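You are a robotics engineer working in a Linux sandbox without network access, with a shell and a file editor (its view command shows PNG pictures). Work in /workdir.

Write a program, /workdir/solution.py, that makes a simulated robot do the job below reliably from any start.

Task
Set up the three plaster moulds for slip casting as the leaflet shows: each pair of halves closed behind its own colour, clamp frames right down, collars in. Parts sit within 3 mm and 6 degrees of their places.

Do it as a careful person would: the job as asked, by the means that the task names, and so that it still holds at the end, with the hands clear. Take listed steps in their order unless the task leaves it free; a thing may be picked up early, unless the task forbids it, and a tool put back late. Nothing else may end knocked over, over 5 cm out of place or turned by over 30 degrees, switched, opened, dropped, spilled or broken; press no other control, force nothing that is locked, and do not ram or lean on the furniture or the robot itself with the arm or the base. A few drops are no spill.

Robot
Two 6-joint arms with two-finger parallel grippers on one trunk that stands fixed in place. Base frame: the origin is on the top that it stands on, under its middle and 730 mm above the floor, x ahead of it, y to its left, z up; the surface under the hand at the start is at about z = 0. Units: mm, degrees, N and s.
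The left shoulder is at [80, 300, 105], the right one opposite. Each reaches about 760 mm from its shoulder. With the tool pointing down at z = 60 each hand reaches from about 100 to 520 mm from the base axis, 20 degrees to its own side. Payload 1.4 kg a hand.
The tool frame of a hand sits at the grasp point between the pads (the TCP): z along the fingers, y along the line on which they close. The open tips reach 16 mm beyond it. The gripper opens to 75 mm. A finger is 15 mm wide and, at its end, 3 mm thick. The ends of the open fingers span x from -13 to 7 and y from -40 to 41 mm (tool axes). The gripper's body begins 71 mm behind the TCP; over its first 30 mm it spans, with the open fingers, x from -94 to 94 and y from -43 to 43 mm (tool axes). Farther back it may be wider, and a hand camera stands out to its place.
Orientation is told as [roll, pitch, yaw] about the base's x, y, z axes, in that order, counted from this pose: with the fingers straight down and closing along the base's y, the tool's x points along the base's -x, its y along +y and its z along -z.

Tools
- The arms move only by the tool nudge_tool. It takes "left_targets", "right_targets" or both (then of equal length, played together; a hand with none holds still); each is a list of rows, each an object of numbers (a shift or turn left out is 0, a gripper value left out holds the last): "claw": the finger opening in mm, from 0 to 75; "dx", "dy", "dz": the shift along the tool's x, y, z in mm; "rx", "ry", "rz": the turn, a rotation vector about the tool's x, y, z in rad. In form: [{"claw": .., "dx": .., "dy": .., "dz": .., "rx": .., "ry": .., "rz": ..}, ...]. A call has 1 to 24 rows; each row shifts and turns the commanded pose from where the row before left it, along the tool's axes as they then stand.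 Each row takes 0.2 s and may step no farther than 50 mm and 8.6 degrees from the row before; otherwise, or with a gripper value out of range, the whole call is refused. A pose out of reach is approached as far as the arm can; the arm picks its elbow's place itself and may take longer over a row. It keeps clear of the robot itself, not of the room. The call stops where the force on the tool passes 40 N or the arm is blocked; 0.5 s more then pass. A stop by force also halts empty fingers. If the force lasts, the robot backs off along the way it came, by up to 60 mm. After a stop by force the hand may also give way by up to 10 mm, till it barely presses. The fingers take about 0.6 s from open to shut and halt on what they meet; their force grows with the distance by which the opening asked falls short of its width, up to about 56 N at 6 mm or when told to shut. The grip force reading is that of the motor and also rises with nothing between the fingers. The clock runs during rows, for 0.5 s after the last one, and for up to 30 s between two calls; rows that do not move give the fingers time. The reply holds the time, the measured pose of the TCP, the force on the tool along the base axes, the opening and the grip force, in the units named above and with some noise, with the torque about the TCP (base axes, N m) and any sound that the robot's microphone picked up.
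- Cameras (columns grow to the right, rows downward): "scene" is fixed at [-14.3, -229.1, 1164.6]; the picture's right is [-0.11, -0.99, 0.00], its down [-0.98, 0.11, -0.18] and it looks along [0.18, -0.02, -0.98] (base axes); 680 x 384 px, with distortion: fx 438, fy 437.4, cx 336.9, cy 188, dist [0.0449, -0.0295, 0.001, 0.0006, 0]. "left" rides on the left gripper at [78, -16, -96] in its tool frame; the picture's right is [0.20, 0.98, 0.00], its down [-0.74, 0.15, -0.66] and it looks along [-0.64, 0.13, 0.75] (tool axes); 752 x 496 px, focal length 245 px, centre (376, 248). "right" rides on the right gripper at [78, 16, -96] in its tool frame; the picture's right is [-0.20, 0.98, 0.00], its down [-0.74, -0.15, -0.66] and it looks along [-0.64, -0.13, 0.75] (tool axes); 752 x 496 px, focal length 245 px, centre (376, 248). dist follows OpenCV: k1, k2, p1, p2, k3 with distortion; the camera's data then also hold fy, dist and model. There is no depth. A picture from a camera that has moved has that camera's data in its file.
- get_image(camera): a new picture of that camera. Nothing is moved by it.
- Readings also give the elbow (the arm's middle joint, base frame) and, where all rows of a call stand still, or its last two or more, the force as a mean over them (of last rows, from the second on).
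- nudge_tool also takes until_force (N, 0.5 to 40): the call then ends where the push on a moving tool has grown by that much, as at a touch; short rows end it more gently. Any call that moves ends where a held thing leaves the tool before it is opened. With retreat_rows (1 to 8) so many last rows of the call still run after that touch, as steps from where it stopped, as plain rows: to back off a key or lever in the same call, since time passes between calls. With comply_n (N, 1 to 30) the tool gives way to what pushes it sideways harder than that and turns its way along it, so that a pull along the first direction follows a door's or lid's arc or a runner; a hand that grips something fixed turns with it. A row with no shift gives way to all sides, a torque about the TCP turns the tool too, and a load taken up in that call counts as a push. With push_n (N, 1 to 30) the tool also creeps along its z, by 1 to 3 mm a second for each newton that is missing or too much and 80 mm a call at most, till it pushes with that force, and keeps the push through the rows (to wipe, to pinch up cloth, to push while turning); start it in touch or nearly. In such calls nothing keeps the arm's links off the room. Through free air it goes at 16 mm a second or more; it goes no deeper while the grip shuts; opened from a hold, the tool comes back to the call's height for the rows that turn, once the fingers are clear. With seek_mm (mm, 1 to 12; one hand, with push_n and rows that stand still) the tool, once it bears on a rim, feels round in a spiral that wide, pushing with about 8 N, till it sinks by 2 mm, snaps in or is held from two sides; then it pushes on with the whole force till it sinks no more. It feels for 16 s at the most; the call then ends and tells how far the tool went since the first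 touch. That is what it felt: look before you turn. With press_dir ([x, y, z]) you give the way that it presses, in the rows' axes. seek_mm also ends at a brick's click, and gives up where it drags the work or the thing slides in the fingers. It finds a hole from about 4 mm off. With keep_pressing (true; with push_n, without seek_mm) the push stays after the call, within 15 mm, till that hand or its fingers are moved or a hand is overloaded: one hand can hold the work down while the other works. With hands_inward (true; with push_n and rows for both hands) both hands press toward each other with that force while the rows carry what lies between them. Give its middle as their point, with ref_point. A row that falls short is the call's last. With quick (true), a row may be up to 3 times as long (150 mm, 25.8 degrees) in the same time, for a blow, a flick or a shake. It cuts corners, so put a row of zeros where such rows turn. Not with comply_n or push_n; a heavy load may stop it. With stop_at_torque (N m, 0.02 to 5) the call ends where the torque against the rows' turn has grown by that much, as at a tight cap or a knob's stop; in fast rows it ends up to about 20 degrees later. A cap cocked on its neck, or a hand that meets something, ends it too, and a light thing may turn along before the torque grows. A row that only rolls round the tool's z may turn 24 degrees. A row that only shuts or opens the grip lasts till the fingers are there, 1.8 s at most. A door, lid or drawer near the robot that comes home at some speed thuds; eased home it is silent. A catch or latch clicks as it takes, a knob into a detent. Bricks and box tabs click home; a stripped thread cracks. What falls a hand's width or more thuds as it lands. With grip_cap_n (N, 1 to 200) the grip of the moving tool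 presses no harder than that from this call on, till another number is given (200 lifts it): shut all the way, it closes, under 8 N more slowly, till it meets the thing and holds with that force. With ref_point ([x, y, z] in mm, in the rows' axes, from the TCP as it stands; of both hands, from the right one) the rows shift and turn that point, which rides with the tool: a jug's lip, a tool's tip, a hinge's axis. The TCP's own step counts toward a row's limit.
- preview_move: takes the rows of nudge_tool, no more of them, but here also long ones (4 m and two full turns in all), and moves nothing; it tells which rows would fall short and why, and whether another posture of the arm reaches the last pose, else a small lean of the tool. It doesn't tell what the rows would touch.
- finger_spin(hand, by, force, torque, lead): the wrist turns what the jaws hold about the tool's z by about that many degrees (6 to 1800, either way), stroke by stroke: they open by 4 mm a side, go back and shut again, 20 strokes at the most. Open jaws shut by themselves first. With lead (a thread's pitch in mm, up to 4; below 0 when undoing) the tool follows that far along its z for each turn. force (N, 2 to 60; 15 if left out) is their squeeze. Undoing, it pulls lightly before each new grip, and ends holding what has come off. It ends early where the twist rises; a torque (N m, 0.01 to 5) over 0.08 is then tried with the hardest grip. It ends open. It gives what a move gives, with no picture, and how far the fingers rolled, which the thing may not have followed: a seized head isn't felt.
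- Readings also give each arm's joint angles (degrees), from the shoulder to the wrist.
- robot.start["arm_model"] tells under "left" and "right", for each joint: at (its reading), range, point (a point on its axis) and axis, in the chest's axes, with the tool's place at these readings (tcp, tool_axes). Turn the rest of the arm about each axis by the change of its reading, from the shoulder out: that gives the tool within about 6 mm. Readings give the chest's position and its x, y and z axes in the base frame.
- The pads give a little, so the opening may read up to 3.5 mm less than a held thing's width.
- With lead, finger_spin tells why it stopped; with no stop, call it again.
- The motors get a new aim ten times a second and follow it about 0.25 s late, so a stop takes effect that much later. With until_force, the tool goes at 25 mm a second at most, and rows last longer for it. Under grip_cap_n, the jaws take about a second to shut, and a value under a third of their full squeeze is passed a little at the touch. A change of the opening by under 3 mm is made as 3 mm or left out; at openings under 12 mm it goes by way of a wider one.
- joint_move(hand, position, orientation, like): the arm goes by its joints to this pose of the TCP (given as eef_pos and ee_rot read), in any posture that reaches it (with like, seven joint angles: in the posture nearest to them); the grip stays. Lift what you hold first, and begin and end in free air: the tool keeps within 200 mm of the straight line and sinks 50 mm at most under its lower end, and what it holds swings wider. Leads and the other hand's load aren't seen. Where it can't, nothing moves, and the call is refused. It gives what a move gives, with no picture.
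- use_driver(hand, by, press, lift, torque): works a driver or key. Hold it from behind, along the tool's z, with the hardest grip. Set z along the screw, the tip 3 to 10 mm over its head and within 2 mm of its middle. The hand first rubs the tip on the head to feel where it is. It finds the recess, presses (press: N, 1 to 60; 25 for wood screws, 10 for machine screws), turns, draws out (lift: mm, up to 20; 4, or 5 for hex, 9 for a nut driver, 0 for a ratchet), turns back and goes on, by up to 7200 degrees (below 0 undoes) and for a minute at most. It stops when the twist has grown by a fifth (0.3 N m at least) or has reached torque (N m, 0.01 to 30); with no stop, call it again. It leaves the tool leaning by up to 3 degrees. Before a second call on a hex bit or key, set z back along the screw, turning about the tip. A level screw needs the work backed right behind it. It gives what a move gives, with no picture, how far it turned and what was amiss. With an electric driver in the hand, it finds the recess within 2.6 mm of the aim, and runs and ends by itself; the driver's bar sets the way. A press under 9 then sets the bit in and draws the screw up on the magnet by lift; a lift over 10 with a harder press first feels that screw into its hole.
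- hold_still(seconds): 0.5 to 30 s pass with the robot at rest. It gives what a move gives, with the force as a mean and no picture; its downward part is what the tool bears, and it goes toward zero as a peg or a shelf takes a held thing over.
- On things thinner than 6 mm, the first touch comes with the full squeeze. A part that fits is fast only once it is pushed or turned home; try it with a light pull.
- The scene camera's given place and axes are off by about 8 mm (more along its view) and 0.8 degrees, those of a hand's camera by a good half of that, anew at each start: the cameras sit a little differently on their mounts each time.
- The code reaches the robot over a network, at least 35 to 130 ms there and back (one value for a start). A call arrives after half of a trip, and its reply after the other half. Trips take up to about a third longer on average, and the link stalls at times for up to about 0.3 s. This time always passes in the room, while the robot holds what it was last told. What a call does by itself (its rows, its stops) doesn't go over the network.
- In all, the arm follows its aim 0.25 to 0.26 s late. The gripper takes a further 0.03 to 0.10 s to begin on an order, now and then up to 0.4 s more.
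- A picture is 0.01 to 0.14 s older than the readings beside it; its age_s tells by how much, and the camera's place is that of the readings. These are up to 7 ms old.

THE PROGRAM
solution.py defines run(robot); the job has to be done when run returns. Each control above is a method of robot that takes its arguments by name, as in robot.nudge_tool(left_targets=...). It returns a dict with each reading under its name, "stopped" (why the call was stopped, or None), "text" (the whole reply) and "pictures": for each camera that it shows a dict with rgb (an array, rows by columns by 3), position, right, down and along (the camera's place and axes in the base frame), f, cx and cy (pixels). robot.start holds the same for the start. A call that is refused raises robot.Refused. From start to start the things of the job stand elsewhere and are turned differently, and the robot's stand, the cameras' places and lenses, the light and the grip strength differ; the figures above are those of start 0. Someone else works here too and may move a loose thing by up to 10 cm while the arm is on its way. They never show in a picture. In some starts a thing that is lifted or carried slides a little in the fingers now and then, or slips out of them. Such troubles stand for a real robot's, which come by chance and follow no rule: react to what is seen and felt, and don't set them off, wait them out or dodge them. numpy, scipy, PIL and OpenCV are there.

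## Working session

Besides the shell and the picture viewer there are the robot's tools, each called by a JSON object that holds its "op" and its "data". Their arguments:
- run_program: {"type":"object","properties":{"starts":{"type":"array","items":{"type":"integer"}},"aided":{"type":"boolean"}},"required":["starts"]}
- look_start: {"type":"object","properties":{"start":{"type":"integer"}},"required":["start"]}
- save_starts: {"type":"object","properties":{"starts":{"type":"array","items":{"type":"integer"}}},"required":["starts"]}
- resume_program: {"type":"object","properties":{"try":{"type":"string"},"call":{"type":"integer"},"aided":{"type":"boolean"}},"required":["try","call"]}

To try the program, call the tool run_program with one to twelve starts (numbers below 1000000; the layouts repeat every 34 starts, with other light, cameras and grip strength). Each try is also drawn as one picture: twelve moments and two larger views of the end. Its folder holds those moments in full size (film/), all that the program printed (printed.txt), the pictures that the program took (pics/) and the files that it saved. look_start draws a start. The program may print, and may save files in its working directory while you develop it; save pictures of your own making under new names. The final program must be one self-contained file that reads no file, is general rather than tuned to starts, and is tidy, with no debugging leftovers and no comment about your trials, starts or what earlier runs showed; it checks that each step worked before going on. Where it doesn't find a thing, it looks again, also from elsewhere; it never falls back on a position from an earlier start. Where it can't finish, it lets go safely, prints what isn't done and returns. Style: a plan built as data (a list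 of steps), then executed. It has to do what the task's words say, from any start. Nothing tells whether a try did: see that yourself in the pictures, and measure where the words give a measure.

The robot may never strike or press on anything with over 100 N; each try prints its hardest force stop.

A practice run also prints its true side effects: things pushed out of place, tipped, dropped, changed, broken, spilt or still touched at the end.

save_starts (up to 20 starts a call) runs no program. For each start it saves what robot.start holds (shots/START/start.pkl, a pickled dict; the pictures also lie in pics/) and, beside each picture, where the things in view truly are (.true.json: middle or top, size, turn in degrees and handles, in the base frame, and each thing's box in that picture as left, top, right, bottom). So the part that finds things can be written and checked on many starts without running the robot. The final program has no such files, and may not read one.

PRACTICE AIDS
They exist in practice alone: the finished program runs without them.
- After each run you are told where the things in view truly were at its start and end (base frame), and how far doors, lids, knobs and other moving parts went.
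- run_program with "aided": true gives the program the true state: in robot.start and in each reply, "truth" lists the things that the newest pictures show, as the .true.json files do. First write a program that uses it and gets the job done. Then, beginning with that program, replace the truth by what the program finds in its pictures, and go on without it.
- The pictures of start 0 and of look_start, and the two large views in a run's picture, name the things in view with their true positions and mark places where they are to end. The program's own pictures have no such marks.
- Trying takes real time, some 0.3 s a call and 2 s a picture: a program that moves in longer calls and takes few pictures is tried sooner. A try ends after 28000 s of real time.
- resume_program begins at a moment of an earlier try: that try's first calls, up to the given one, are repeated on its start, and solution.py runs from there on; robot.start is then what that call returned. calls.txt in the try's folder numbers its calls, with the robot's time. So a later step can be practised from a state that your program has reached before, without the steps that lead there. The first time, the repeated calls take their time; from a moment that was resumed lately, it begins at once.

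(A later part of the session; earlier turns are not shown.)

```bash
cd /workdir && cat src/i_hands.py
```

```text
# ---------------------------------------------------------------- picking and placing

class Trouble(Exception):
    """A move did not go as meant."""


class NoWay(Trouble):
    """A move was not begun, since something is in the way."""


SURVEY = [(0, 300, 205, 14, 0), (0, 170, 200, 14, 0), (45, 170, 200, 14, 0), (90, 170, 200, 14, 0),
          (45, 280, 205, 14, 0), (45, 260, 205, 14, 110), (-10, 280, 205, 14, 70), (-40, 280, 205, 14, 0),
          (-45, 170, 200, 14, 0), (-90, 170, 200, 14, 0), (-45, 230, 205, 14, -110)]
PARKED = (45, 270, 205, 14, 0)
SQUEEZES = (30, 56)
AT_BITE = pose(BITE)


def slack(across, height, tilt, yaw):
    return np.array([across, across, height, tilt * DEG, tilt * DEG, yaw * DEG])


class Load:
    """A thing in the fingers. It may swing between the pads and now and then slides, but stays flat against them."""
    DISTRUST = 6                      # picture after picture has the same faults

    def __init__(self, thing, move, held):
        self.thing, self.move, self.pose, thing.absent = thing, move, held, True
        self.doubt, self.origin = self.play(1), thing.pose @ move.twin
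        self.misses = 0               # how often in a row it did not show as it should

    def about_bite(self, doubt):
        arm = lever(self.pose[:3, 3] - BITE)
        return arm @ doubt @ arm.T

    def play(self, scale):
        return self.about_bite(spread((scale, 0.4, scale), (0.5, 1.5 * scale, 0.5)))

    def follow(self, view, things):
        """Mends its pose in the tool's axes by a picture."""
        shape, axes, seen = self.thing.shape, in_axes(view.mount), inv(view.mount) @ self.pose
        near, own = in_front(view, shape, view.camera @ seen, things), axes @ self.doubt @ axes.T
        fit = fit_shape(view, shape, seen, (seen, self.DISTRUST * np.linalg.inv(own)), near, (3, 2, 2))
        if fit.support < 0.72:
            slid = max((track(view, shape, seen, axes @ self.play(scale) @ axes.T, near) for scale in (1.5, 4)),
                       key=lambda f: f.support)
            if slid.support > max(0.55, 1.25 * fit.support):
                fit, own = slid, axes @ self.play(1.5) @ axes.T
                log("== SLID", show(offset(self.pose, view.mount @ fit.seen)))  #DEV
        log("load", round(fit.support, 2), show(offset(self.pose, view.mount @ fit.seen)))  #DEV
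        self.misses = 0 if fit.support > 0.5 else self.misses + 1
        if not self.misses:
            self.pose = view.mount @ fit.seen
            self.doubt = axes.T @ np.linalg.inv(np.linalg.inv(own) + fit.info / self.DISTRUST) @ axes
        self.doubt = self.doubt + self.about_bite(spread((0.07, 0.04, 0.07), (0.07, 0.7, 0.07)))


class Hands:
    """Moves the arms, one at a time, by what their cameras see."""

    def __init__(self, robot):
        self.arms = [Arm(robot, hand) for hand in HANDS]
        self.world = World(self.arms)
        self.sight = Sight(robot, self.world)
        self.arm = self.load = self.aimed = None

    def go(self, path, **options):
        stopped = drive({self.arm: path}, **options)
        if self.load and self.arm.opening < self.load.move.grip.width - 9:
            thing, thing.pose = self.load.thing, self.world.tool(self.arm) @ self.load.pose
            self.load = self.aimed = None
            thing.lose()
            raise Trouble(f"the {thing.shape.name} slipped out")
        if stopped:
            raise Trouble(f"the {self.arm.hand} arm was stopped: {stopped}")

    def travel(self, goal, **options):
        """Takes the working arm to a posture, around whatever is in the way."""
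        arm, other = sorted(self.arms, key=lambda arm: arm is not self.arm)
        points = hand_points(round(arm.opening / 5) * 5)
        if self.load:
            points = np.vstack([points, apply(self.load.pose, shape_points(self.load.thing.shape))])
        paths = transits(self.world, Terrain(self.sight, (), other), arm, goal, points, 0 if self.load else 120)
        path = next((path for path in paths if "would meet" not in arm.preview(path, options.get("claw"))), None)
        if path is None:
            raise NoWay("there is no free way")
        log("travel", arm.hand, [arm.linkage.tool(q)[:3, 3].round() for q in path])  #DEV
        self.go([q for q in path for _ in range(2)], stride=32 if self.load else 45, **options)

    def over(self, arm, tool, height):
        """A posture so high over a pose of the tool: straight over it, if the wrist allows."""
        high = raised(tool, height)
        q = self.world.posture(arm, high)
        if arm.linkage.room(q) < 3 * DEG or norm(offset(self.world.tool(arm, q), high)) > 1:
            q = aloft(arm.linkage, self.world.posture(arm, tool), high[2, 3])
        return q

    def permits(self, arm, tool, opening):
        """Whether the robot would take the parked arm down to a pose."""
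        top = self.over(arm, tool, 65)
        path = [aloft(arm.linkage, q, 200, inward) for q, inward in ((arm.aim, 0), (top, 0), (top, 1))]
        path += [top, *(self.world.posture(arm, raised(tool, height)) for height in (25, 0))]
        return "short" not in arm.preview(path, opening)

    def risk(self, arm, tool, opening):
        """The cost of a pose at which the robot would balk, or nearly, for coming too close to its own body."""
        if headroom(self.world, arm, reading(self.world, arm, tool[None]), hand_points(opening))[0] > 100:
            return 0
        for known, risk in arm.risks:
            if (np.abs(offset(known, tool)) < slack(2, 2, 2, 2)).all():
                return risk
        self.use(None)
        stand = min([0 * X, *(other.linkage.base for other in self.arms)], key=lambda base: norm(base - tool[:3, 3]))
        nearer = shifted(tool, 5 * unit((stand - tool[:3, 3]) * (1, 1, 0)) - 4 * Z)
        risk = np.inf if not self.permits(arm, tool, opening) else 0 if self.permits(arm, nearer, opening) else 6
        log("== risk", arm.hand, tool[:3, 3].round(), tool[:3, 2].round(1), risk)  #DEV
        arm.risks.append((tool, risk))
        return risk

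    def use(self, arm):
        """Makes an arm the working one, and parks the other."""
        if self.arm not in (None, arm):
            self.travel(lookout(self.arm.linkage, *PARKED), claw=75)
        self.arm = arm

    def survey(self):
        """Both cameras look over their halves of the table, and visit its middle at different times."""
        views = []
        for stands in zip(SURVEY, SURVEY[:1] + SURVEY[:0:-1]):
            paths = {arm: [lookout(arm.linkage, *stand)] for arm, stand in zip(self.arms, stands)}
            if not views:
                for arm, path in paths.items():
                    path.insert(0, np.r_[arm.q[0], path[0][1:5], arm.q[5]])
            drive(paths, claw=75, rest=2)
            views += [self.sight.snap(arm) for arm in self.arms]
        drive({arm: [lookout(arm.linkage, *PARKED)] for arm in self.arms})
        return views

    def views_of(self, spot, count, *first):
        """Looks at a spot from several sides, one by one."""
        stands = viewpoints(self.world, Terrain(self.sight), spot, count, [self.arm] if self.load else self.arms)
        for arm, q in sorted(stands, key=lambda stand: stand[0] is not self.arm):
            with contextlib.suppress(NoWay):
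                self.use(arm)
                self.travel(q, claw=None if self.load else 75, rest=2)
                yield self.look(*first)

    def look(self, *first):
        """Takes a picture with the working hand; gives it with the fits of the things in it."""
        view, hiders = self.sight.snap(self.arm), []
        if self.load:
            self.load.follow(view, self.world.things)
            hiders = [(self.load.thing.shape, inv(view.mount) @ self.load.pose)]
        for bed in self.world.things:
            if bed.shape is BED_SHAPE and any(thing is bed or thing.rides_on(bed) for thing in first):
                self.world.loosen(bed, self.sight.sway(bed))
        fits = self.sight.follow(view, first, hiders)
        for shape, seen in hiders:
            view.free &= ~view.painted(shape.corners, seen, 3)
        if self.load and self.load.misses == 3:
            raise Trouble(f"what the fingers hold does not look like the {self.load.thing.shape.name}")
        return view, fits

    @property
    def frame(self):
        """What the hand is steered by: its load, or else the point between its fingertips."""
        return self.load.pose if self.load else AT_BITE

    def error(self, goal):
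        return offset(self.world.tool(self.arm) @ self.frame, goal)

    def height(self, goal):
        return -self.error(goal)[2]

    def steer(self, goal, within, drag=0.0, stride=12, rest=3, **options):
        """A short, straight move to the goal. With a drag, the wrist aims that far past it, to overcome friction."""
        tool = self.world.tool(self.arm)
        q, start = self.world.posture(self.arm, goal, self.frame, within), tool @ self.frame
        if self.arm.linkage.room(q) < -2 * DEG or np.abs(q - self.arm.q).max() > 45 * DEG:
            raise Trouble("the goal is out of reach")
        slopes = lever(start[:3, 3] - tool[:3, 3]) @ self.arm.linkage.jacobian(q)
        q[3:] += np.linalg.solve(slopes[[0, 1, 5], 3:], drag * unit((goal - start)[:3, 3] * (1, 1, 0)))
        path = [q]
        if norm(goal[:3, 3] - start[:3, 3]) > 30:
            path.insert(0, self.world.posture(self.arm, stepped(start, offset(start, goal) / 2), self.frame))
        log("steer", show(offset(start, goal)), ((q - self.arm.link) / DEG).round(2), drag or "")  #DEV
        self.go(path, stride=stride, rest=rest, **options)

    def align(self, goal, within, watched, tries=4):
        """Steers and looks until the hand is at the goal, which is worked out anew after each look."""
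        for _ in range(tries):
            if (np.abs(self.error(goal())) < within).all():
                break
            self.steer(goal(), within)
            self.look(*watched)
        log("aligned", show(self.error(goal())))  #DEV
        return (np.abs(self.error(goal())) < 2.5 * within).all()

    def rise(self, by, **options):
        """Draws the hand up along its pads, as far as the wrist allows."""
        tool = self.world.tool(self.arm)
        path = [self.world.posture(self.arm, raised(tool, height)) for height in np.linspace(0, by, 5)[1:]]
        path = [q for q in path if self.arm.linkage.room(q) > DEG and np.abs(q - self.arm.q).max() < 45 * DEG]
        if len(path) < 4:
            path.append(aloft(self.arm.linkage, path[-1] if path else self.arm.link, tool[2, 3] + by))
        self.go(path, stride=15, **options)

    def back_off(self):
        """Draws the hand up from wherever a move went wrong, and shuns the pose that it was making for."""
        if self.aimed is not None:
            self.arm.shunned.append(self.aimed)
            self.aimed = None
        with contextlib.suppress(Trouble):
            if self.arm and self.world.tool(self.arm)[2, 3] < 180:
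                self.rise(45, rest=2)

    def confirm(self, whole, doubt):
        """Looks whether a thing is still there, though it may have been shifted by so much."""
        for thing in whole.members:
            self.world.loosen(thing, doubt)
        view, fits = self.look(*whole.members)
        for thing in set(whole.members) & set(fits):
            fit, near = fits[thing], in_front(view, thing.shape, thing.pose, set(self.world.things) - {thing})
            log("confirm", fit.support, view.likeness(thing.shape, fit, near))  #DEV
            if (fit.support < 0.35 and fit.length > 100 if thing.shape is BED_SHAPE
                    else fit.support < 0.45 or view.likeness(thing.shape, fit, near) < 0.1):
                thing.lose()
                self.aimed = None
                raise Trouble(f"the {thing.shape.name} is not where it was")

    def straddle(self, thing, move):
        """Brings the open fingers down on both sides of a thing."""
        def goal(height=0.0):
            return raised(thing.pose @ move.twin @ move.grip.pose, height) @ AT_BITE

        def clear():
            return ((apply(thing.pose, thing.shape.outline) - goal()[:3, 3]) @ upward(goal())).max() + 10

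        self.aimed, paired = goal() @ inv(AT_BITE), len(thing.shape.parts) > 1
        self.travel(self.over(self.arm, self.aimed, clear() + 45), claw=move.grip.opening, rest=2)
        self.confirm(thing, spread((4, 4, 0.2), (0.2, 0.2, 4)) / (1 + 5 * paired))
        self.steer(goal(clear() + 6), None, stride=20)
        self.confirm(thing, spread((1.5, 1.5, 0.2), (0.2, 0.2, 1.5)) / (1 + 5 * paired))
        if not self.align(lambda: goal(clear() + 6), slack(2.5, 6, 3, 3), thing.members, 3):
            raise Trouble(f"the fingers can't be brought over the {thing.shape.name}")
        self.steer(goal(1), None)
        self.confirm(thing, spread((1, 1, 0.2), (0.2, 0.2, 1)) / (1 + 5 * paired))
        if not self.align(goal, slack(0.9, 2, 2, 1.2) if paired else slack(1.4, 1.6, 3, 2.5), thing.members, 3):
            raise Trouble(f"the fingers don't get down beside the {thing.shape.name}")

    def grasp(self, thing, move):
        """Takes hold of a thing and gives its pose in the tool's axes; None if the fingers don't close to its width."""
        self.use(move.arm)
        self.straddle(thing, move)
        grip = move.grip
        bite, meant = inv(thing.pose @ move.twin) @ self.world.tool(self.arm) @ AT_BITE, grip.pose @ AT_BITE
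        across = meant[:3, 1].round()
        bite = shifted(bite, across * (across @ (meant - bite)[:3, 3]))
        for squeeze in SQUEEZES:
            self.go([self.arm.link], claw=0, rest=4, free=False, grip_cap_n=squeeze)
            excess = self.arm.opening - grip.width
            log("closed", self.arm.opening, show(in_axes(meant) @ offset(meant, bite)))  #DEV
            if -6 < excess < (0.3 if grip.width > 40 else 4.5):
                if excess < 0.3:
                    bite[:3, :3] = aligning(bite[:3, 1], across) @ bite[:3, :3]
                return AT_BITE @ inv(bite)
        self.let_go(grip)
        return None

    def lift(self):
        self.rise(28, rest=2)
        self.look()

    def let_go(self, grip):
        self.load = None
        self.go([], free=False)
        self.go([self.arm.link], claw=grip.opening, rest=3, free=False)

    def release(self, place, doubt, base=None):
        """Opens the fingers, draws back and looks whether the thing has come to rest where it should."""
        thing, tool = self.load.thing, self.world.tool(self.arm)
        self.world.put(thing, place, doubt, base)
        self.let_go(self.load.move.grip)
        self.rise(apply(thing.pose, thing.shape.outline)[:, 2].max() - apply(tool, BITE)[2] + 25, rest=2)
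        self.aimed = None
        self.confirm(thing, spread(0.1, 0.1))

    def bring(self, goal, height):
        """Carries the load to some height over the goal."""
        self.aimed = goal @ inv(self.frame)
        self.travel(self.world.posture(self.arm, shifted(goal, height * Z), self.frame), rest=2)

    def jostle(self, things):
        """Allows that whatever stands on a foot has been pushed about on it."""
        for thing in things:
            if thing.base and thing.base.shape is FOOT_SHAPE:
                self.world.loosen(thing, spread((0.6, 0.6, 0.03), (0.03, 0.03, 0.6)))

    def press(self, goal, watched, drag=0.0):
        """Aims the load at a goal that it may not get to; the arm's own give makes the push."""
        self.steer(goal, slack(0.5, 1, 2.5, 1), drag, stride=5, free=False)
        self.jostle(watched)
        self.look(*watched)

    def set_down(self, goal):
        """Stands the load on level ground."""
        self.bring(goal, 22)
        self.look()
        self.align(lambda: shifted(goal, 7 * Z), slack(5, 3, 2, 6), (), 2)
        goal = shifted(goal, -self.error(goal)[:3] * (1, 1, 0))
        for push in (2.5, 5):
            self.press(shifted(goal, -push * Z), ())
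            if self.height(goal) < 1.2:
                break
        thing = self.load.thing
        self.release(self.world.tool(self.arm) @ self.load.pose, spread((1.5, 1.5, 2), 2.5))
        self.world.put(thing, *self.sight.seat(thing.shape, thing.pose))

    def lay_down(self):
        """Lowers the load where it is, until it touches, and lets it go."""
        held = self.world.tool(self.arm) @ self.load.pose
        drops = np.linspace(0, apply(held, self.load.thing.shape.outline)[:, 2].min() + 10, 6)[1:]
        drive({self.arm: [self.world.posture(self.arm, shifted(held, -drop * Z), self.frame) for drop in drops]},
              free=False, until_force=10)
        self.let_go(self.load.move.grip)
        self.rise(70)

    def arc(self):
        """The load's step as the shoulder alone lowers it by a millimetre, and the shoulder's turn for that."""
        arm = self.world.tool(self.arm)[:3, :3] @ self.frame[:3, 3]
        slope = lever(arm) @ self.arm.linkage.jacobian(self.arm.q)[:, 1]
        return slope / -slope[2], 1 / -slope[2]

    def poise(self, goal, watched, tilt, highest):
        """Holds the load a little over the goal, just where the shoulder alone would lower it there."""
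        def over():
            height = self.height(goal())
            return stepped(goal(), -self.arc()[0] * (height if 1.5 < height < highest else (1.5 + highest) / 2))

        self.align(over, slack(0.55, 1.4, tilt, 0.8), watched, 5)

    def dip(self, by, watched):
        """Lowers the load by the shoulder alone: the other joints stay at rest, so that it does not stray."""
        q = self.arm.link
        q[1] += by * self.arc()[1]
        log("dip", round(by, 1))  #DEV
        self.go([q], stride=4, rest=2, free=False)
        self.look(*watched)

    def land(self, goal, within, watched):
        """Stands the load on its foot; where it comes down too far off, lifts it and tries again."""
        for attempt in range(5):
            log("landing", attempt, show(in_axes(goal()) @ self.error(goal())))  #DEV
            if (np.abs(self.error(goal())) < slack(within, 1.3, 2.5, 1.5) * (1 + max(0, attempt - 1) / 4)).all():
                return
            if attempt < 4:
                self.poise(goal, watched, 1.5, 4.5)
                self.dip(self.height(goal()) + 2.5, watched)
                if self.height(goal()) > 1.2:
                    self.dip(self.height(goal()) + 4, watched)
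        raise Trouble(f"the {self.load.thing.shape.name} does not come down in its place")

    def sink(self, goal, depth, watched):
        """Lowers the load step by step. On the rim it is dragged toward its goal; further down it is pushed harder."""
        self.dip(self.height(goal()) - depth + 5.5, watched)
        before, stuck = depth - 1.5, 0
        for _ in range(10):
            height = self.height(goal())
            stuck, before = stuck + 1 if height > before - 1 else 0, height
            log("sinking", stuck, show(self.error(goal())))  #DEV
            if height < 1 + 0.8 * stuck and height < depth / 2:
                return True
            if stuck > 2:
                break
            if height > depth - 3:
                self.press(goal() @ pose((height - 3 - 2 * stuck) * Z), watched, 2 * stuck)
            else:
                self.press(goal() @ pose((max(height - 8, -2.5) - 3 * stuck) * Z), watched)
        return False

    def insert(self, goal, depth, watched, tries):
        """Lowers the load into or over what takes it.

        Where it lands on the rim, tries again nearer to the camera and farther off, as distance is what shows least.
        """
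        bed, far = watched[0], unit(self.world.camera(self.arm)[:3, 2] @ goal()[:3, :3] * (1, 1, 0))
        for aside in [0 * far, -1.3 * far, 1.3 * far, 0 * far, -2.3 * far][:tries]:
            self.poise(lambda: goal() @ pose(aside + depth * Z), watched, 2, 6)
            if any(part.misses > 1 for part in watched if len(part.shape.parts) > 1):
                break
            on_bed = inv(bed.pose) @ goal() @ pose(aside)
            if self.sink(lambda: bed.pose @ on_bed, depth, watched):
                return True
        return False

    def centre(self, goal, watched):
        """Draws the load sideways to the goal, along with what it sits in; pulls the harder while nothing gives."""
        drag, before = 0.0, np.zeros(2)
        for _ in range(5):
            error = self.error(goal())[:2]
            log("centring", drag, show(self.error(goal())))  #DEV
            if norm(error) < 0.9:
                break
            left, before = error @ before / (before @ before + 1e-9), error
            drag = drag + 1.5 if left > 0.6 else drag / 2 if left > 0 else 0.0
            self.press(goal() @ pose(0.4 * Z), watched, drag)
```

```bash
cd /workdir && cat src/j_job.py
```

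```text
# ---------------------------------------------------------------- the job

SEARCHED = [np.array([x, y, 20.0]) for x in (60, 230, 400) for y in range(-500, 501, 200)]
LEVEL = np.array([1, 1, 0, 0, 0, 1])
NUDGED = spread((2, 2, 0.1), (0.05, 0.05, 0.7))     # how far the bed may have gone since it was last seen


class Job:
    PATIENCE = 12                     # troubles without getting any further, before it gives up

    def __init__(self, robot, stages):
        self.hands, self.stages = Hands(robot), stages
        self.world, self.sight = self.hands.world, self.hands.sight
        self.done, self.placed, self.doubted = set(), {}, set()
        self.redone = dict.fromkeys(POCKETS, 0)
        self.chance = np.random.default_rng(0)

    @property
    def bed(self):
        return next((thing for thing in self.world.things if thing.shape is BED_SHAPE), None)

    def step(self, stage, colour):
        return next((s for steps in self.stages for s in steps if (s.stage, s.colour) == (stage, colour)), None)

    def mould(self, colour):
        return [thing for step, thing in self.placed.items() if step.colour == colour]

    def loose(self):
        return [thing for thing in self.world.things if thing.shape.radius < 100 and not thing.absent
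                and thing not in self.placed.values()]

    def strays(self):
        """The loose things that lie on the bed, the topmost first."""
        back, bounds = inv(self.bed.pose), np.ptp(BED_SHAPE.outline[:, :2], axis=0) / 2 + 5
        return sorted((t for t in self.loose() if (np.abs(apply(back, t.centre) - BED_SHAPE.centre)[:2] < bounds).all()),
                      key=lambda t: -t.centre[2])

    def misfit(self, step, thing, place=None):
        """How a thing lies against the step's place, in the bed's axes."""
        seen = inv(self.bed.pose) @ (thing.pose if place is None else place)
        errors = np.array([offset(step.place, seen @ twin) for twin in thing.shape.twins])
        return errors[np.abs(errors[:, 5]).argmin()] * (1, 1, 1, 1, 1, thing.shape is not COLLAR_SHAPE)

    def sits(self, step, thing, leeway=0.0):
        """Whether a thing is in the step's place; a half may still have some way to go."""
        error = self.misfit(step, thing)
        return (not thing.lost and not (step.pairs and thing.misses > 2)
                and norm(error[:2]) < 2.9 + 2 * bool(step.gap) + leeway and -4 < error[2] < 2.6 + leeway
                and max(norm(error[3:5]), abs(error[5])) < (4.5 + leeway) * DEG)

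    def base(self, step):
        """What the step's part comes to stand on."""
        stage = "foot" if step.gap else step.fits
        return self.placed.get(self.step(stage, step.colour), self.bed)

    def rocks(self, colour):
        """Whether a load in that pocket may tip the bed over the board's edge, one way or the other."""
        depth = on_board(self.sight.board.pose, apply(self.bed.pose, POCKETS[colour] * X))
        return depth > -10 if angle(self.bed.pose[:3, 2], Z) > 1.5 * DEG else depth < 10

    def goal(self, step, engaged=False):
        """The step's place, lined up with the part that it has to fit; once they engage, set off to draw that home."""
        other = self.step(step.fits, step.colour)
        shift = LEVEL * self.misfit(other, self.placed[other]) if other else np.zeros(6)
        off = norm(shift[:2]) + 1e-9
        shift[:2] *= -min(0.5, 0.5 / off) if engaged else max(0, 1 - step.give / off)
        shift[5] *= step.fits != "foot"
        return self.bed.pose @ stepped(step.place, shift) @ pose(-step.gap * X)

    def take_stock(self):
        views = self.hands.survey()
        self.sight.settle(views)
        self.sight.take_stock(views)
        self.sight.cloth = self.sight.clutter(views)
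        log_scene(self)  #DEV

    def search(self, shape, near=None):
        """Looks for a thing of that shape: first around a place where it was, then all over the table."""
        spots = [(spot + self.chance.uniform(-50, 50, 3) * (1, 1, 0), 2) for spot in SEARCHED]
        if near is not None:
            spots = [(np.r_[near[:2], 20], 5), *sorted(spots, key=lambda spot: norm(spot[0] - near))]
        views, wanted = [], self.sight.missing()[shape]
        for spot, count in spots:
            for i, (view, _) in enumerate(self.hands.views_of(spot, count)):
                views = views[-11:] + [view]
                if len(views) > 1:
                    self.sight.take_stock(views, POSSIBLE if len(views) > 3 else SURE, True, i in (2, 4))
                if self.sight.missing().get(shape, 0) < wanted:
                    log_scene(self)  #DEV
                    return
        raise Trouble(f"a {shape.name} is nowhere to be seen")

    def recover(self, thing):
        """Looks for a thing that has left its place; it may have knocked against what stood near."""
        log("== LOST", thing.shape.name, thing.centre.round())  #DEV
        riders = {rider: inv(thing.pose) @ rider.pose for rider in self.placed.values() if thing is self.bed}
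        for rider in riders:
            rider.absent = True
        for other in self.loose():
            if norm((other.centre - thing.centre)[:2]) < 120:
                self.world.loosen(other, spread((3, 3, 0.2), (0.2, 0.2, 4)))
        self.doubted.update(step.colour for step, part in self.placed.items()
                            if part in riders or norm((part.centre - thing.centre)[:2]) < 130)
        self.search(thing.shape, thing.centre)
        for rider, place in riders.items():
            self.world.put(rider, thing.pose @ place, spread((1, 1, 0.2), (0.2, 0.2, 1.5)), rider.base)

    def halves(self, colour):
        return [self.step("left half", colour), self.step("right half", colour)]

    def join(self, step, couple):
        """From now on, the two halves of a mould count as one thing."""
        self.world.things = [thing for thing in self.world.things if thing not in couple.members]
        for half in self.halves(step.colour):
            del self.placed[half]
        return self.world.add(step.shape, couple.pose, spread((1, 1, 0.3), 0.5), self.base(step))

    def split(self, step, pair):
        """A pair that may have come apart counts as two halves again."""
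        log("== SPLIT", step.colour)  #DEV
        self.world.things.remove(pair)
        for half in self.halves(step.colour):
            place = pair.pose @ pose(turn=half.place[:3, :3]) @ pose(-0.5 * X)
            self.placed[half] = self.world.add(half.shape, place, spread((2, 1, 0.5), (0.5, 0.5, 2)), self.base(half))
        self.doubted.add(step.colour)

    def undo(self, step):
        """Strikes off a step, and the later ones of the same mould."""
        log("== UNDO", step)  #DEV
        order = [other for steps in self.stages for other in steps if other.colour == step.colour]
        for other in reversed(order[order.index(step):]):
            self.done.discard(other)
            self.placed.pop(other, None)
            for pair in [thing for thing in self.world.things if other.pairs and thing.shape is other.shape]:
                self.split(other, pair)

    def inspect(self, colour):
        """Looks at a mould from two sides, and strikes off the steps whose parts are not in their places."""
        spot = apply(self.bed.pose, (POCKETS[colour], 0, 50))
        things = self.mould(colour) + [thing for thing in self.strays() if norm((thing.centre - spot)[:2]) < 50]
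        uppers = [thing for thing in things if thing.shape is not FOOT_SHAPE] or things
        plays = {thing: step.play for step, thing in self.placed.items()}
        self.world.loosen(self.bed, NUDGED)
        for thing in uppers:
            play = min(1.5, plays.get(thing, np.inf) / 3)
            self.world.loosen(thing, spread((play, play, 0.8), (0.5, 0.5, 1.3 * play)))
        looks = [fits for _, fits in self.hands.views_of(spot, 2, self.bed, *uppers)]
        if not looks:
            raise Trouble(f"the {colour} mould can't be looked at")
        for thing in uppers:
            if max((fits[thing].support for fits in looks if thing in fits), default=1) < 0.45:
                thing.lose()
        self.doubted.discard(colour)
        for step, thing in list(self.placed.items()):
            if step.colour == colour: log("== SEEN", step, show(self.misfit(step, thing)), [round(f[thing].support, 2) for f in looks if thing in f])  #DEV
            if thing in uppers and step in self.done and not self.sits(step, thing, 0.3 * min(self.redone[colour], 3)):
                self.redone[colour] += 1
                self.undo(step)

    def candidates(self, steps):
        """The things that the steps could be done with, and those on the bed that have to be cleared away first."""
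        strays, shapes = self.strays(), [step.shape for step in steps]
        if steps[0].pairs and not strays:
            return [Couple(step.shape, [self.placed[half] for half in self.halves(step.colour)]) for step in steps], []
        wanted = [thing for thing in strays or self.loose() if thing.shape in shapes]
        return wanted, [thing for thing in strays if thing not in wanted
                        or sum(norm((thing.centre - other.centre)[:2]) < 60 for other in strays) > 1]

    def placings(self, things, steps, daring):
        """For each of the things and each step that it suits: the cost, the next move, the thing and the step."""
        for thing in things:
            router = Router(self.sight, thing, self.hands.risk, daring)
            for step in (step for step in steps if step.shape is thing.shape):
                move = router.route(ending(router, step, self.bed.pose @ step.place, self.mould(step.colour)))
                if move:
                    yield move.cost + 6 * self.rocks(step.colour), move, thing, step

    def removals(self, things, daring):
        """The same for moves that take the things out of the way."""
        for thing in things:
            move = Router(self.sight, thing, self.hands.risk, daring).removal()
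            if move:
                yield move.cost, move, thing, None

    def choose(self, steps):
        """The cheapest next move for any of the steps, with its thing and its step; or one that clears the way."""
        wanted, blocking = self.candidates(steps)
        near = [thing for thing in self.loose() if any(0 < norm(thing.centre - w.centre) < 100 for w in wanted)]
        for daring in (False, True):
            options = [*self.placings([] if blocking else wanted, steps, daring)]
            options = options or [*self.removals(blocking[:1] or near, daring)]
            if options:
                return min(options, key=lambda option: option[0])[1:]
        for thing in set(blocking[:1] or wanted) & set(self.loose()):
            thing.lose()
        raise Trouble(f"there is no way to do the {steps[0]}")

    def take(self, move, thing, step):
        """Gets a thing into the fingers; two halves are pressed shut by that, and become a pair."""
        couple = isinstance(thing, Couple)
        if couple:
            self.doubted.add(step.colour)
        held = self.hands.grasp(thing, move)
        if held is None:
            if couple:
                self.undo(self.step("right half", step.colour))
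            else:
                thing.lose()
            raise Trouble(f"the {thing.shape.name} was not gripped well")
        self.hands.load = Load(self.join(step, thing) if couple else thing, move, held)

    def do(self, move, thing, step):
        hands, bed = self.hands, self.bed
        log("== DO", step or thing.shape.name, move.arm.hand, move.final, round(move.cost, 1), thing.centre.round(), round(angle(move.grip.pose[:3, 2], -Z) / DEG), move.grip.width); log_scene(self, 0)  #DEV
        self.take(move, thing, step)
        thing = hands.load.thing
        if not move.final:
            hands.lift()
            return hands.set_down(move.goal)
        side = min(thing.shape.twins, key=lambda twin: norm(offset(bed.pose @ step.place @ twin, move.goal)[3:]))
        watched = [bed, *self.mould(step.colour)]

        def goal():
            return self.goal(step) @ side

        if (np.abs(hands.error(goal())) < slack(6, 6, 10, 10)).all():
            hands.look(*watched)
        else:
            hands.lift()
            hands.bring(goal() @ pose(-step.slide * X), max(step.depth + 16, 22))
            hands.confirm(bed, NUDGED)
            if step.slide:
                hands.align(lambda: goal() @ pose((-step.slide / 3, 0, 3.5)), slack(2, 2, 2, 2), watched, 1)
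        self.doubted.add(step.colour)
        if not step.depth:
            hands.land(goal, 1.4 if step.gap else 1.0, watched)
        elif not hands.insert(goal, step.depth, watched, 3 if step.shape is FRAME_SHAPE else 5):
            if step.shape is FRAME_SHAPE:
                self.undo(self.step(step.fits, step.colour))
            raise Trouble(f"the {step} does not go in")
        elif step.fits:
            hands.centre(lambda: self.goal(step, True) @ side, watched)
        base = self.base(step)
        self.world.loosen(bed, NUDGED / 8)
        hands.jostle(watched)
        aside, play = np.clip(-in_axes(goal()) @ hands.error(goal()), -step.play, step.play), min(1, step.play * 0.7)
        hands.release(goal() @ stepped(np.eye(4), LEVEL * aside), spread((play, play, 1.2), (1, 1, 1.5)), base)
        log("== RESULT", step, show(self.misfit(step, thing)), [show(self.misfit(s, t)) for s, t in self.placed.items() if t in watched[2:]])  #DEV
        self.done.add(step)
        self.placed[step] = thing
        if all(self.sits(other, part) for other, part in self.placed.items() if other.colour == step.colour):
            self.doubted.discard(step.colour)
            seated = bed.pose @ stepped(step.place, LEVEL * self.misfit(step, thing))
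            self.world.put(thing, seated, spread((0.8 * play, 0.8 * play, 0.3), (0.3, 0.3, 1.2)), base)

    def put_away(self):
        """Sets the load down on free ground, or else where it came from; it has to be made out afresh there."""
        load = self.hands.load
        load.thing.pose = self.world.tool(self.hands.arm) @ load.pose
        place = Router(self.sight, load.thing, self.hands.risk).refuge(load.move)
        log("== PUT AWAY", place is not None and place[:3, 3].round())  #DEV
        self.hands.set_down(load.origin if place is None else place)
        if not self.bed.lost:
            load.thing.lose()

    def advance(self, steps):
        """Puts right what a trouble has left, or else does the next thing toward these steps."""
        for thing in self.loose():
            if thing.misses > 2:
                thing.lose()
        for colour, shape in PAIR_SHAPES.items():
            if any(thing.lost and thing.shape is shape for thing in self.world.things):
                return self.undo(self.step("closed pair", colour))
        lost = [thing for thing in self.world.things if thing.lost]
        unseen = [step.shape for step in steps if step.shape in self.sight.missing()]
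        if not self.bed:
            self.search(BED_SHAPE)
        elif self.bed.lost:
            self.recover(self.bed)
        elif self.hands.load:
            self.put_away()
        elif self.doubted:
            self.inspect(min(self.doubted))
        elif lost:
            self.recover(lost[0])
        elif unseen:
            self.search(unseen[0])
        elif not steps[0].shape:
            self.inspect(steps[0].colour)
            self.done.update(steps[:self.open_steps() == steps])
        else:
            self.do(*self.choose(steps))

    def open_steps(self):
        """What is left of the first stage that is not done."""
        return next(filter(None, ([step for step in steps if step not in self.done] for steps in self.stages)), [])

    def run(self):
        self.take_stock()
        troubles = furthest = 0
        while (self.open_steps() or self.doubted) and troubles < self.PATIENCE:
            before = len(self.done)
            try:
                self.advance(self.open_steps())
                troubles += len(self.done) < before
            except Trouble as trouble:
                log("== TROUBLE", trouble); log_scene(self, 0)  #DEV
                troubles += 1
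                self.hands.back_off()
            if len(self.done) > furthest:
                troubles, furthest = 0, len(self.done)
        self.finish()

    def finish(self):
        """Leaves the hands empty and clear, and tells what is not done."""
        for action in (self.put_away, self.hands.lay_down):
            with contextlib.suppress(Trouble):
                if self.hands.load:
                    action()
        with contextlib.suppress(Trouble):
            self.hands.use(None)
        undone = [str(step) for stage in self.stages for step in stage
                  if step not in self.done or step in self.placed and not self.sits(step, self.placed[step], 0.3)]
        undone += [f"a new look at the {colour} mould" for colour in sorted(self.doubted)]
        print(f"Not done: {', '.join(undone)}." if undone else "All three moulds are set up.")


def run(robot):
    Job(robot, leaflet_steps()).run()
```

```bash
cd /workdir && cat src/b_shapes.py
```

```text
# ---------------------------------------------------------------- shapes

HEIGHTS = {"red": 46, "blue": 70, "green": 58}
PITCH = 105
POCKETS = {"red": -PITCH, "blue": 0, "green": PITCH}
BOARD, FLOOR, FOOT, SHOULDER, SPIGOT = 9, 12, 17.8, 22.6, 9.1


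def box(x, y, z):
    return np.array(list(itertools.product(x, y, z)), float)


def drum(levels, sides=12):
    """Corners of a round body, given as (radius, height) pairs."""
    turns = np.arange(sides) * 2 * math.pi / sides
    return np.array([(r * math.cos(t), r * math.sin(t), z) for r, z in levels for t in turns])


def hull(corners):
    """The planes (outward normal, offset) of a convex body."""
    return np.unique(np.round(ConvexHull(corners).equations, 4) + 0.0, axis=0)


class Shape:
    """A rigid thing: convex solids that hide and collide, and points along the edges that show."""

    def __init__(self, name, colour=None, sides=1, spacing=2.5):
        self.name, self.colour, self.spacing, self.parts = name, colour, spacing, [self]
        self.ups, self.tumbles = [Z], []      # the axes that may point up: as it is laid down, and after a fall
        self.twins = np.array([pose(turn=rot(Z * 2 * math.pi * i / sides)) for i in range(sides)])
        self.corners, self.planes, self.rows, self.patches, self.barrels = [], [], [], [], []

    def solid(self, corners):
        self.corners.append(np.asarray(corners, float))
        self.planes.append(hull(corners))

    def line(self, a, b, face, other, weight=1.0):
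        """An edge between two faces with the given outward normals."""
        a, b = np.asarray(a, float), np.asarray(b, float)
        count = max(2, round(norm(b - a) / self.spacing))
        for t in (np.arange(count) + 0.8) / (count + 0.6):
            self.rows.append(np.r_[a + t * (b - a), unit(b - a), unit(face), unit(other), weight])

    def loop(self, corners, face, others=None, weight=1.0):
        for i, a in enumerate(corners):
            self.line(a, corners[(i + 1) % len(corners)], face, face if others is None else others[i], weight)

    def square(self, x, y, z, face, outward=1, weight=1.0):
        """A level rectangle whose edges lead on to upright faces."""
        corners = [(x[0], y[0], z), (x[1], y[0], z), (x[1], y[1], z), (x[0], y[1], z)]
        self.loop(corners, face, [outward * n for n in (-Y, X, Y, -X)], weight)

    def arc(self, radius, z, face, wall, span=(0, 2 * math.pi), weight=1.0):
        """A level arc; its wall's normal is given as (outward, upward)."""
        count = max(4, round(radius * (span[1] - span[0]) / self.spacing))
        for t in span[0] + (np.arange(count) + 0.5) / count * (span[1] - span[0]):
            out = np.array([math.cos(t), math.sin(t), 0])
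            self.rows.append(np.r_[radius * out + z * Z, np.cross(Z, out), face,
                                   unit(wall[0] * out + wall[1] * Z), weight])

    def patch(self, colour, centre, u, v):
        """A rectangle of one colour that faces along u x v."""
        centre, u, v = (np.asarray(a, float) for a in (centre, u, v))
        face = unit(np.cross(u, v))
        corners = np.array([centre - u - v, centre + u - v, centre + u + v, centre - u + v])
        self.patches.append((colour, corners, face))
        self.loop(corners, face, weight=2.5)

    def finish(self, rounded=0.0):
        """Rounded edges show that far inside the sharp ones."""
        rows = np.array(self.rows).reshape(-1, 13)
        self.points, self.tangents, self.faces, self.others = (rows[:, i:i + 3] for i in (0, 3, 6, 9))
        self.points = self.points - rounded * unit(self.faces + self.others)
        self.weights = rows[:, 12]
        self.outline = np.vstack(self.corners)
        self.centre = (self.outline.min(0) + self.outline.max(0)) / 2
        self.radius = float(np.linalg.norm(self.outline - self.centre, axis=1).max())
        return self

    def up(self, place):
        """The axis that points up once the thing has come to rest from a pose."""
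        axes = np.vstack(np.array(self.ups + self.tumbles) @ self.twins[:, :3, :3])
        return axes[(axes @ place[2, :3]).argmax()]


def half_shape(colour):
    """Origin under the middle of the parting face; x points out of that face."""
    s = Shape(f"{colour} half", "white", 1)
    height = HEIGHTS[colour]
    step, bevel, top, neck = height - SHOULDER, height - 3.4, 23.25, 10.5
    s.solid(box((-28, 0), (-28, 28), (0, step)))
    s.solid(np.vstack([box((-25, 0), (-25, 25), (step, bevel)), box((-top, 0), (-top, top), (height,))]))
    for half, z, face, hollow in ((28, 0, -Z, 15), (28, step, Z, None), (top, height, Z, neck)):
        s.line((-half, -half, z), (-half, half, z), face, -X)
        for side in (-1, 1):
            s.line((-half, side * half, z), (0, side * half, z), face, side * Y)
            if hollow:
                s.line((0, side * hollow, z), (0, side * half, z), face, X)
    s.line((-25, -25, bevel), (-25, 25, bevel), Z, -X, weight=-1)
    for side in (-1, 1):
        s.line((-25, side * 25, bevel), (0, side * 25, bevel), Z, side * Y, weight=-1)
        for half, z in ((28, (0, step)), (25, (step, bevel))):
            s.line((-half, side * half, z[0]), (-half, side * half, z[1]), -X, side * Y)
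            s.line((0, side * half, z[0]), (0, side * half, z[1]), X, side * Y)
        s.line((0, side * neck, height - 16), (0, side * neck, height), X, -side * Y)
    s.arc(neck, height, Z, (-1, 0), (math.pi / 2, 3 * math.pi / 2))
    s.patch(colour, (-18.2, 0, height), 3.1 * X, 17.9 * Y)
    s.patch(colour, (-28, 0, step - 5.3), 3.2 * Z, 22 * Y)
    s.ups, s.tumbles = [Z, X, -X], [Y, -Y, -Z]
    return s.finish()


def pair_shape(colour):
    """Two halves, closed; it has the left one's axes."""
    s, half, mirror = Shape(f"{colour} pair", "white"), HALF_SHAPES[colour], np.diag([-1.0, -1.0, 1.0])
    for corners in half.corners:
        s.solid(np.vstack([corners, corners @ mirror]))
    for turn in (np.eye(3), mirror):
        s.rows += [np.r_[(row[:12].reshape(4, 3) @ turn).ravel(), row[12]] for row in half.rows if row[0] < 0]
        s.patches += [(colour, corners @ turn, face @ turn) for _, corners, face in half.patches]
    s.parts = [half, half]
    return s.finish()


def foot_shape():
    s = Shape("foot", "white", 4)
    s.solid(box((-28, 28), (-28, 28), (0, FOOT)))
    s.solid(drum([(15, FOOT), (13, 23)]))
    s.square((-28, 28), (-28, 28), FOOT, Z)
    s.square((-28, 28), (-28, 28), 0, -Z)
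    for x, y in itertools.product((-1, 1), (-1, 1)):
        s.line((28 * x, 28 * y, 0), (28 * x, 28 * y, FOOT), x * X, y * Y)
    s.arc(13, 23, Z, (5, 2))
    s.arc(15, FOOT, Z, (5, 2))
    s.tumbles = [X, -Z]
    return s.finish()


def frame_shape():
    s = Shape("frame", "orange", 4)
    inner = 25.75
    for side in (-1, 1):
        s.solid(box((side * inner, side * 29), (-29, 29), (0, 16)))
        s.solid(box((-29, 29), (side * inner, side * 29), (0, 16)))
    for z, face in ((0, -Z), (16, Z)):
        s.square((-29, 29), (-29, 29), z, face)
        s.square((-inner, inner), (-inner, inner), z, face, -1)
    for x, y in itertools.product((-1, 1), (-1, 1)):
        s.line((29 * x, 29 * y, 0), (29 * x, 29 * y, 16), x * X, y * Y)
    s.tumbles = [X]
    return s.finish(0.5)


def collar_shape():
    s = Shape("collar", "dark", 24)
    s.solid(drum([(21, SPIGOT), (21, 26)], 20))
    s.solid(drum([(9.5, 0), (9.5, SPIGOT)]))
    s.arc(21, 26, Z, (1, 0))
    s.arc(16.8, 26, Z, (-1, 0.6))
    s.arc(21, SPIGOT, -Z, (1, 0))
    s.arc(9.5, 0, -Z, (1, -3))
    s.barrels.append((21, SPIGOT, 26))
    s.ups, s.tumbles = [Z, unit((SPIGOT, 0, 12))], [X, -Z]
    return s.finish()


def bed_shape():
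    """Origin under the middle pocket; x runs from the red pocket to the green one, the marks lie toward -y."""
    s = Shape("bed", "wood", 1, 4.0)
    front, back = -48, 42
    s.solid(box((-160, 160), (front, back), (0, FLOOR)))
    for side, edge in ((-1, front), (1, back)):
        s.solid(box((-160, 160), (side * 29, edge), (FLOOR, 18)))
        s.solid(box((side * 29, side * (PITCH - 29)), (-29, 29), (FLOOR, 18)))
        s.solid(box((side * (PITCH + 29), side * 160), (-29, 29), (FLOOR, 18)))
    s.square((-160, 160), (front, back), 18, Z)
    s.square((-160, 160), (front, back), 0, -Z)
    for colour, x in POCKETS.items():
        s.square((x - 29, x + 29), (-29, 29), 18, Z, -1)
        s.square((x - 29, x + 29), (-29, 29), FLOOR, Z, -1, weight=0.3)
        s.patch(colour, (x, -38.7, 18), 22 * X, 5.5 * Y)
    return s.finish()


def board_shape():
    s = Shape("board", "brown", 2, 10.0)
    s.solid(box((-165, 165), (-400, 400), (0, BOARD)))
    s.square((-165, 165), (-400, 400), BOARD, Z)
    s.square((-165, 165), (-400, 400), 0, -Z)
    return s.finish()


def leaflet_shape():
    """Origin under the middle of its lower edge; it leans back along x."""
    s = Shape("leaflet", "white", 1, 10.0)
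    corners = np.array([(0, -210, 0), (0, 210, 0), (146, 210, 272), (146, -210, 272)], float)
    s.solid(np.vstack([corners, corners[2:] * (1, 1, 0)]))
    s.loop(corners, unit((-272, 0, 146)))
    return s.finish()


def finger_shape(hand, opening):
    """The fingers' edges that stand out against the scene in the hand's own camera (tool axes)."""
    s = Shape("fingers", spacing=2.0)
    s.corners.append(box((0,), (0,), (0,)))
    lines = [((7.2, 25.2, -54.5), (7.3, 7.55, -12.7)), ((7.3, 7.55, -12.7), (7.3, 2.7, 14.2)),
             ((4, 0.2, 14.8), (-5, -0.4, 14.0)), ((-5, -0.4, 14.0), (-45, 2.0, -30.7))]
    heel = [((-30, 24.9, -62.7), (7.3, 25.1, -62.6)), ((7.3, 25.1, -62.6), (7.2, 25.2, -54.8))]
    for side in (-1, 1):
        for ends in lines + (heel if (side > 0) == (hand == "right") else []):
            s.line(*((x, side * (y + opening / 2), z) for x, y, z in ends), X - Z, X - Z)
    return s.finish()


def gripper_solids(opening):
    """Convex pieces of the fingers and of the gripper's body (tool axes)."""
    sections = [(16, -6, 2.6), (-12.7, -30, 7.6), (-36, -50, 17.5), (-55, -75, 25.3), (-64, -92, 25.3),
                (-80, -92, 25.3)]
    solids = []
    for side in (-1, 1):
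        for pair in zip(sections, sections[1:]):
            solids.append(np.vstack([box((back, 7.4), (side * opening / 2, side * (opening / 2 + thick)), (z,))
                                     for z, back, thick in pair]))
    return solids + [box((-85, 8), (-46, 46), (-106, -70))]


FOOT_SHAPE, FRAME_SHAPE, COLLAR_SHAPE, BED_SHAPE = foot_shape(), frame_shape(), collar_shape(), bed_shape()
HALF_SHAPES = {colour: half_shape(colour) for colour in POCKETS}
PAIR_SHAPES = {colour: pair_shape(colour) for colour in POCKETS}
BOARD_SHAPE, LEAFLET_SHAPE = board_shape(), leaflet_shape()
```

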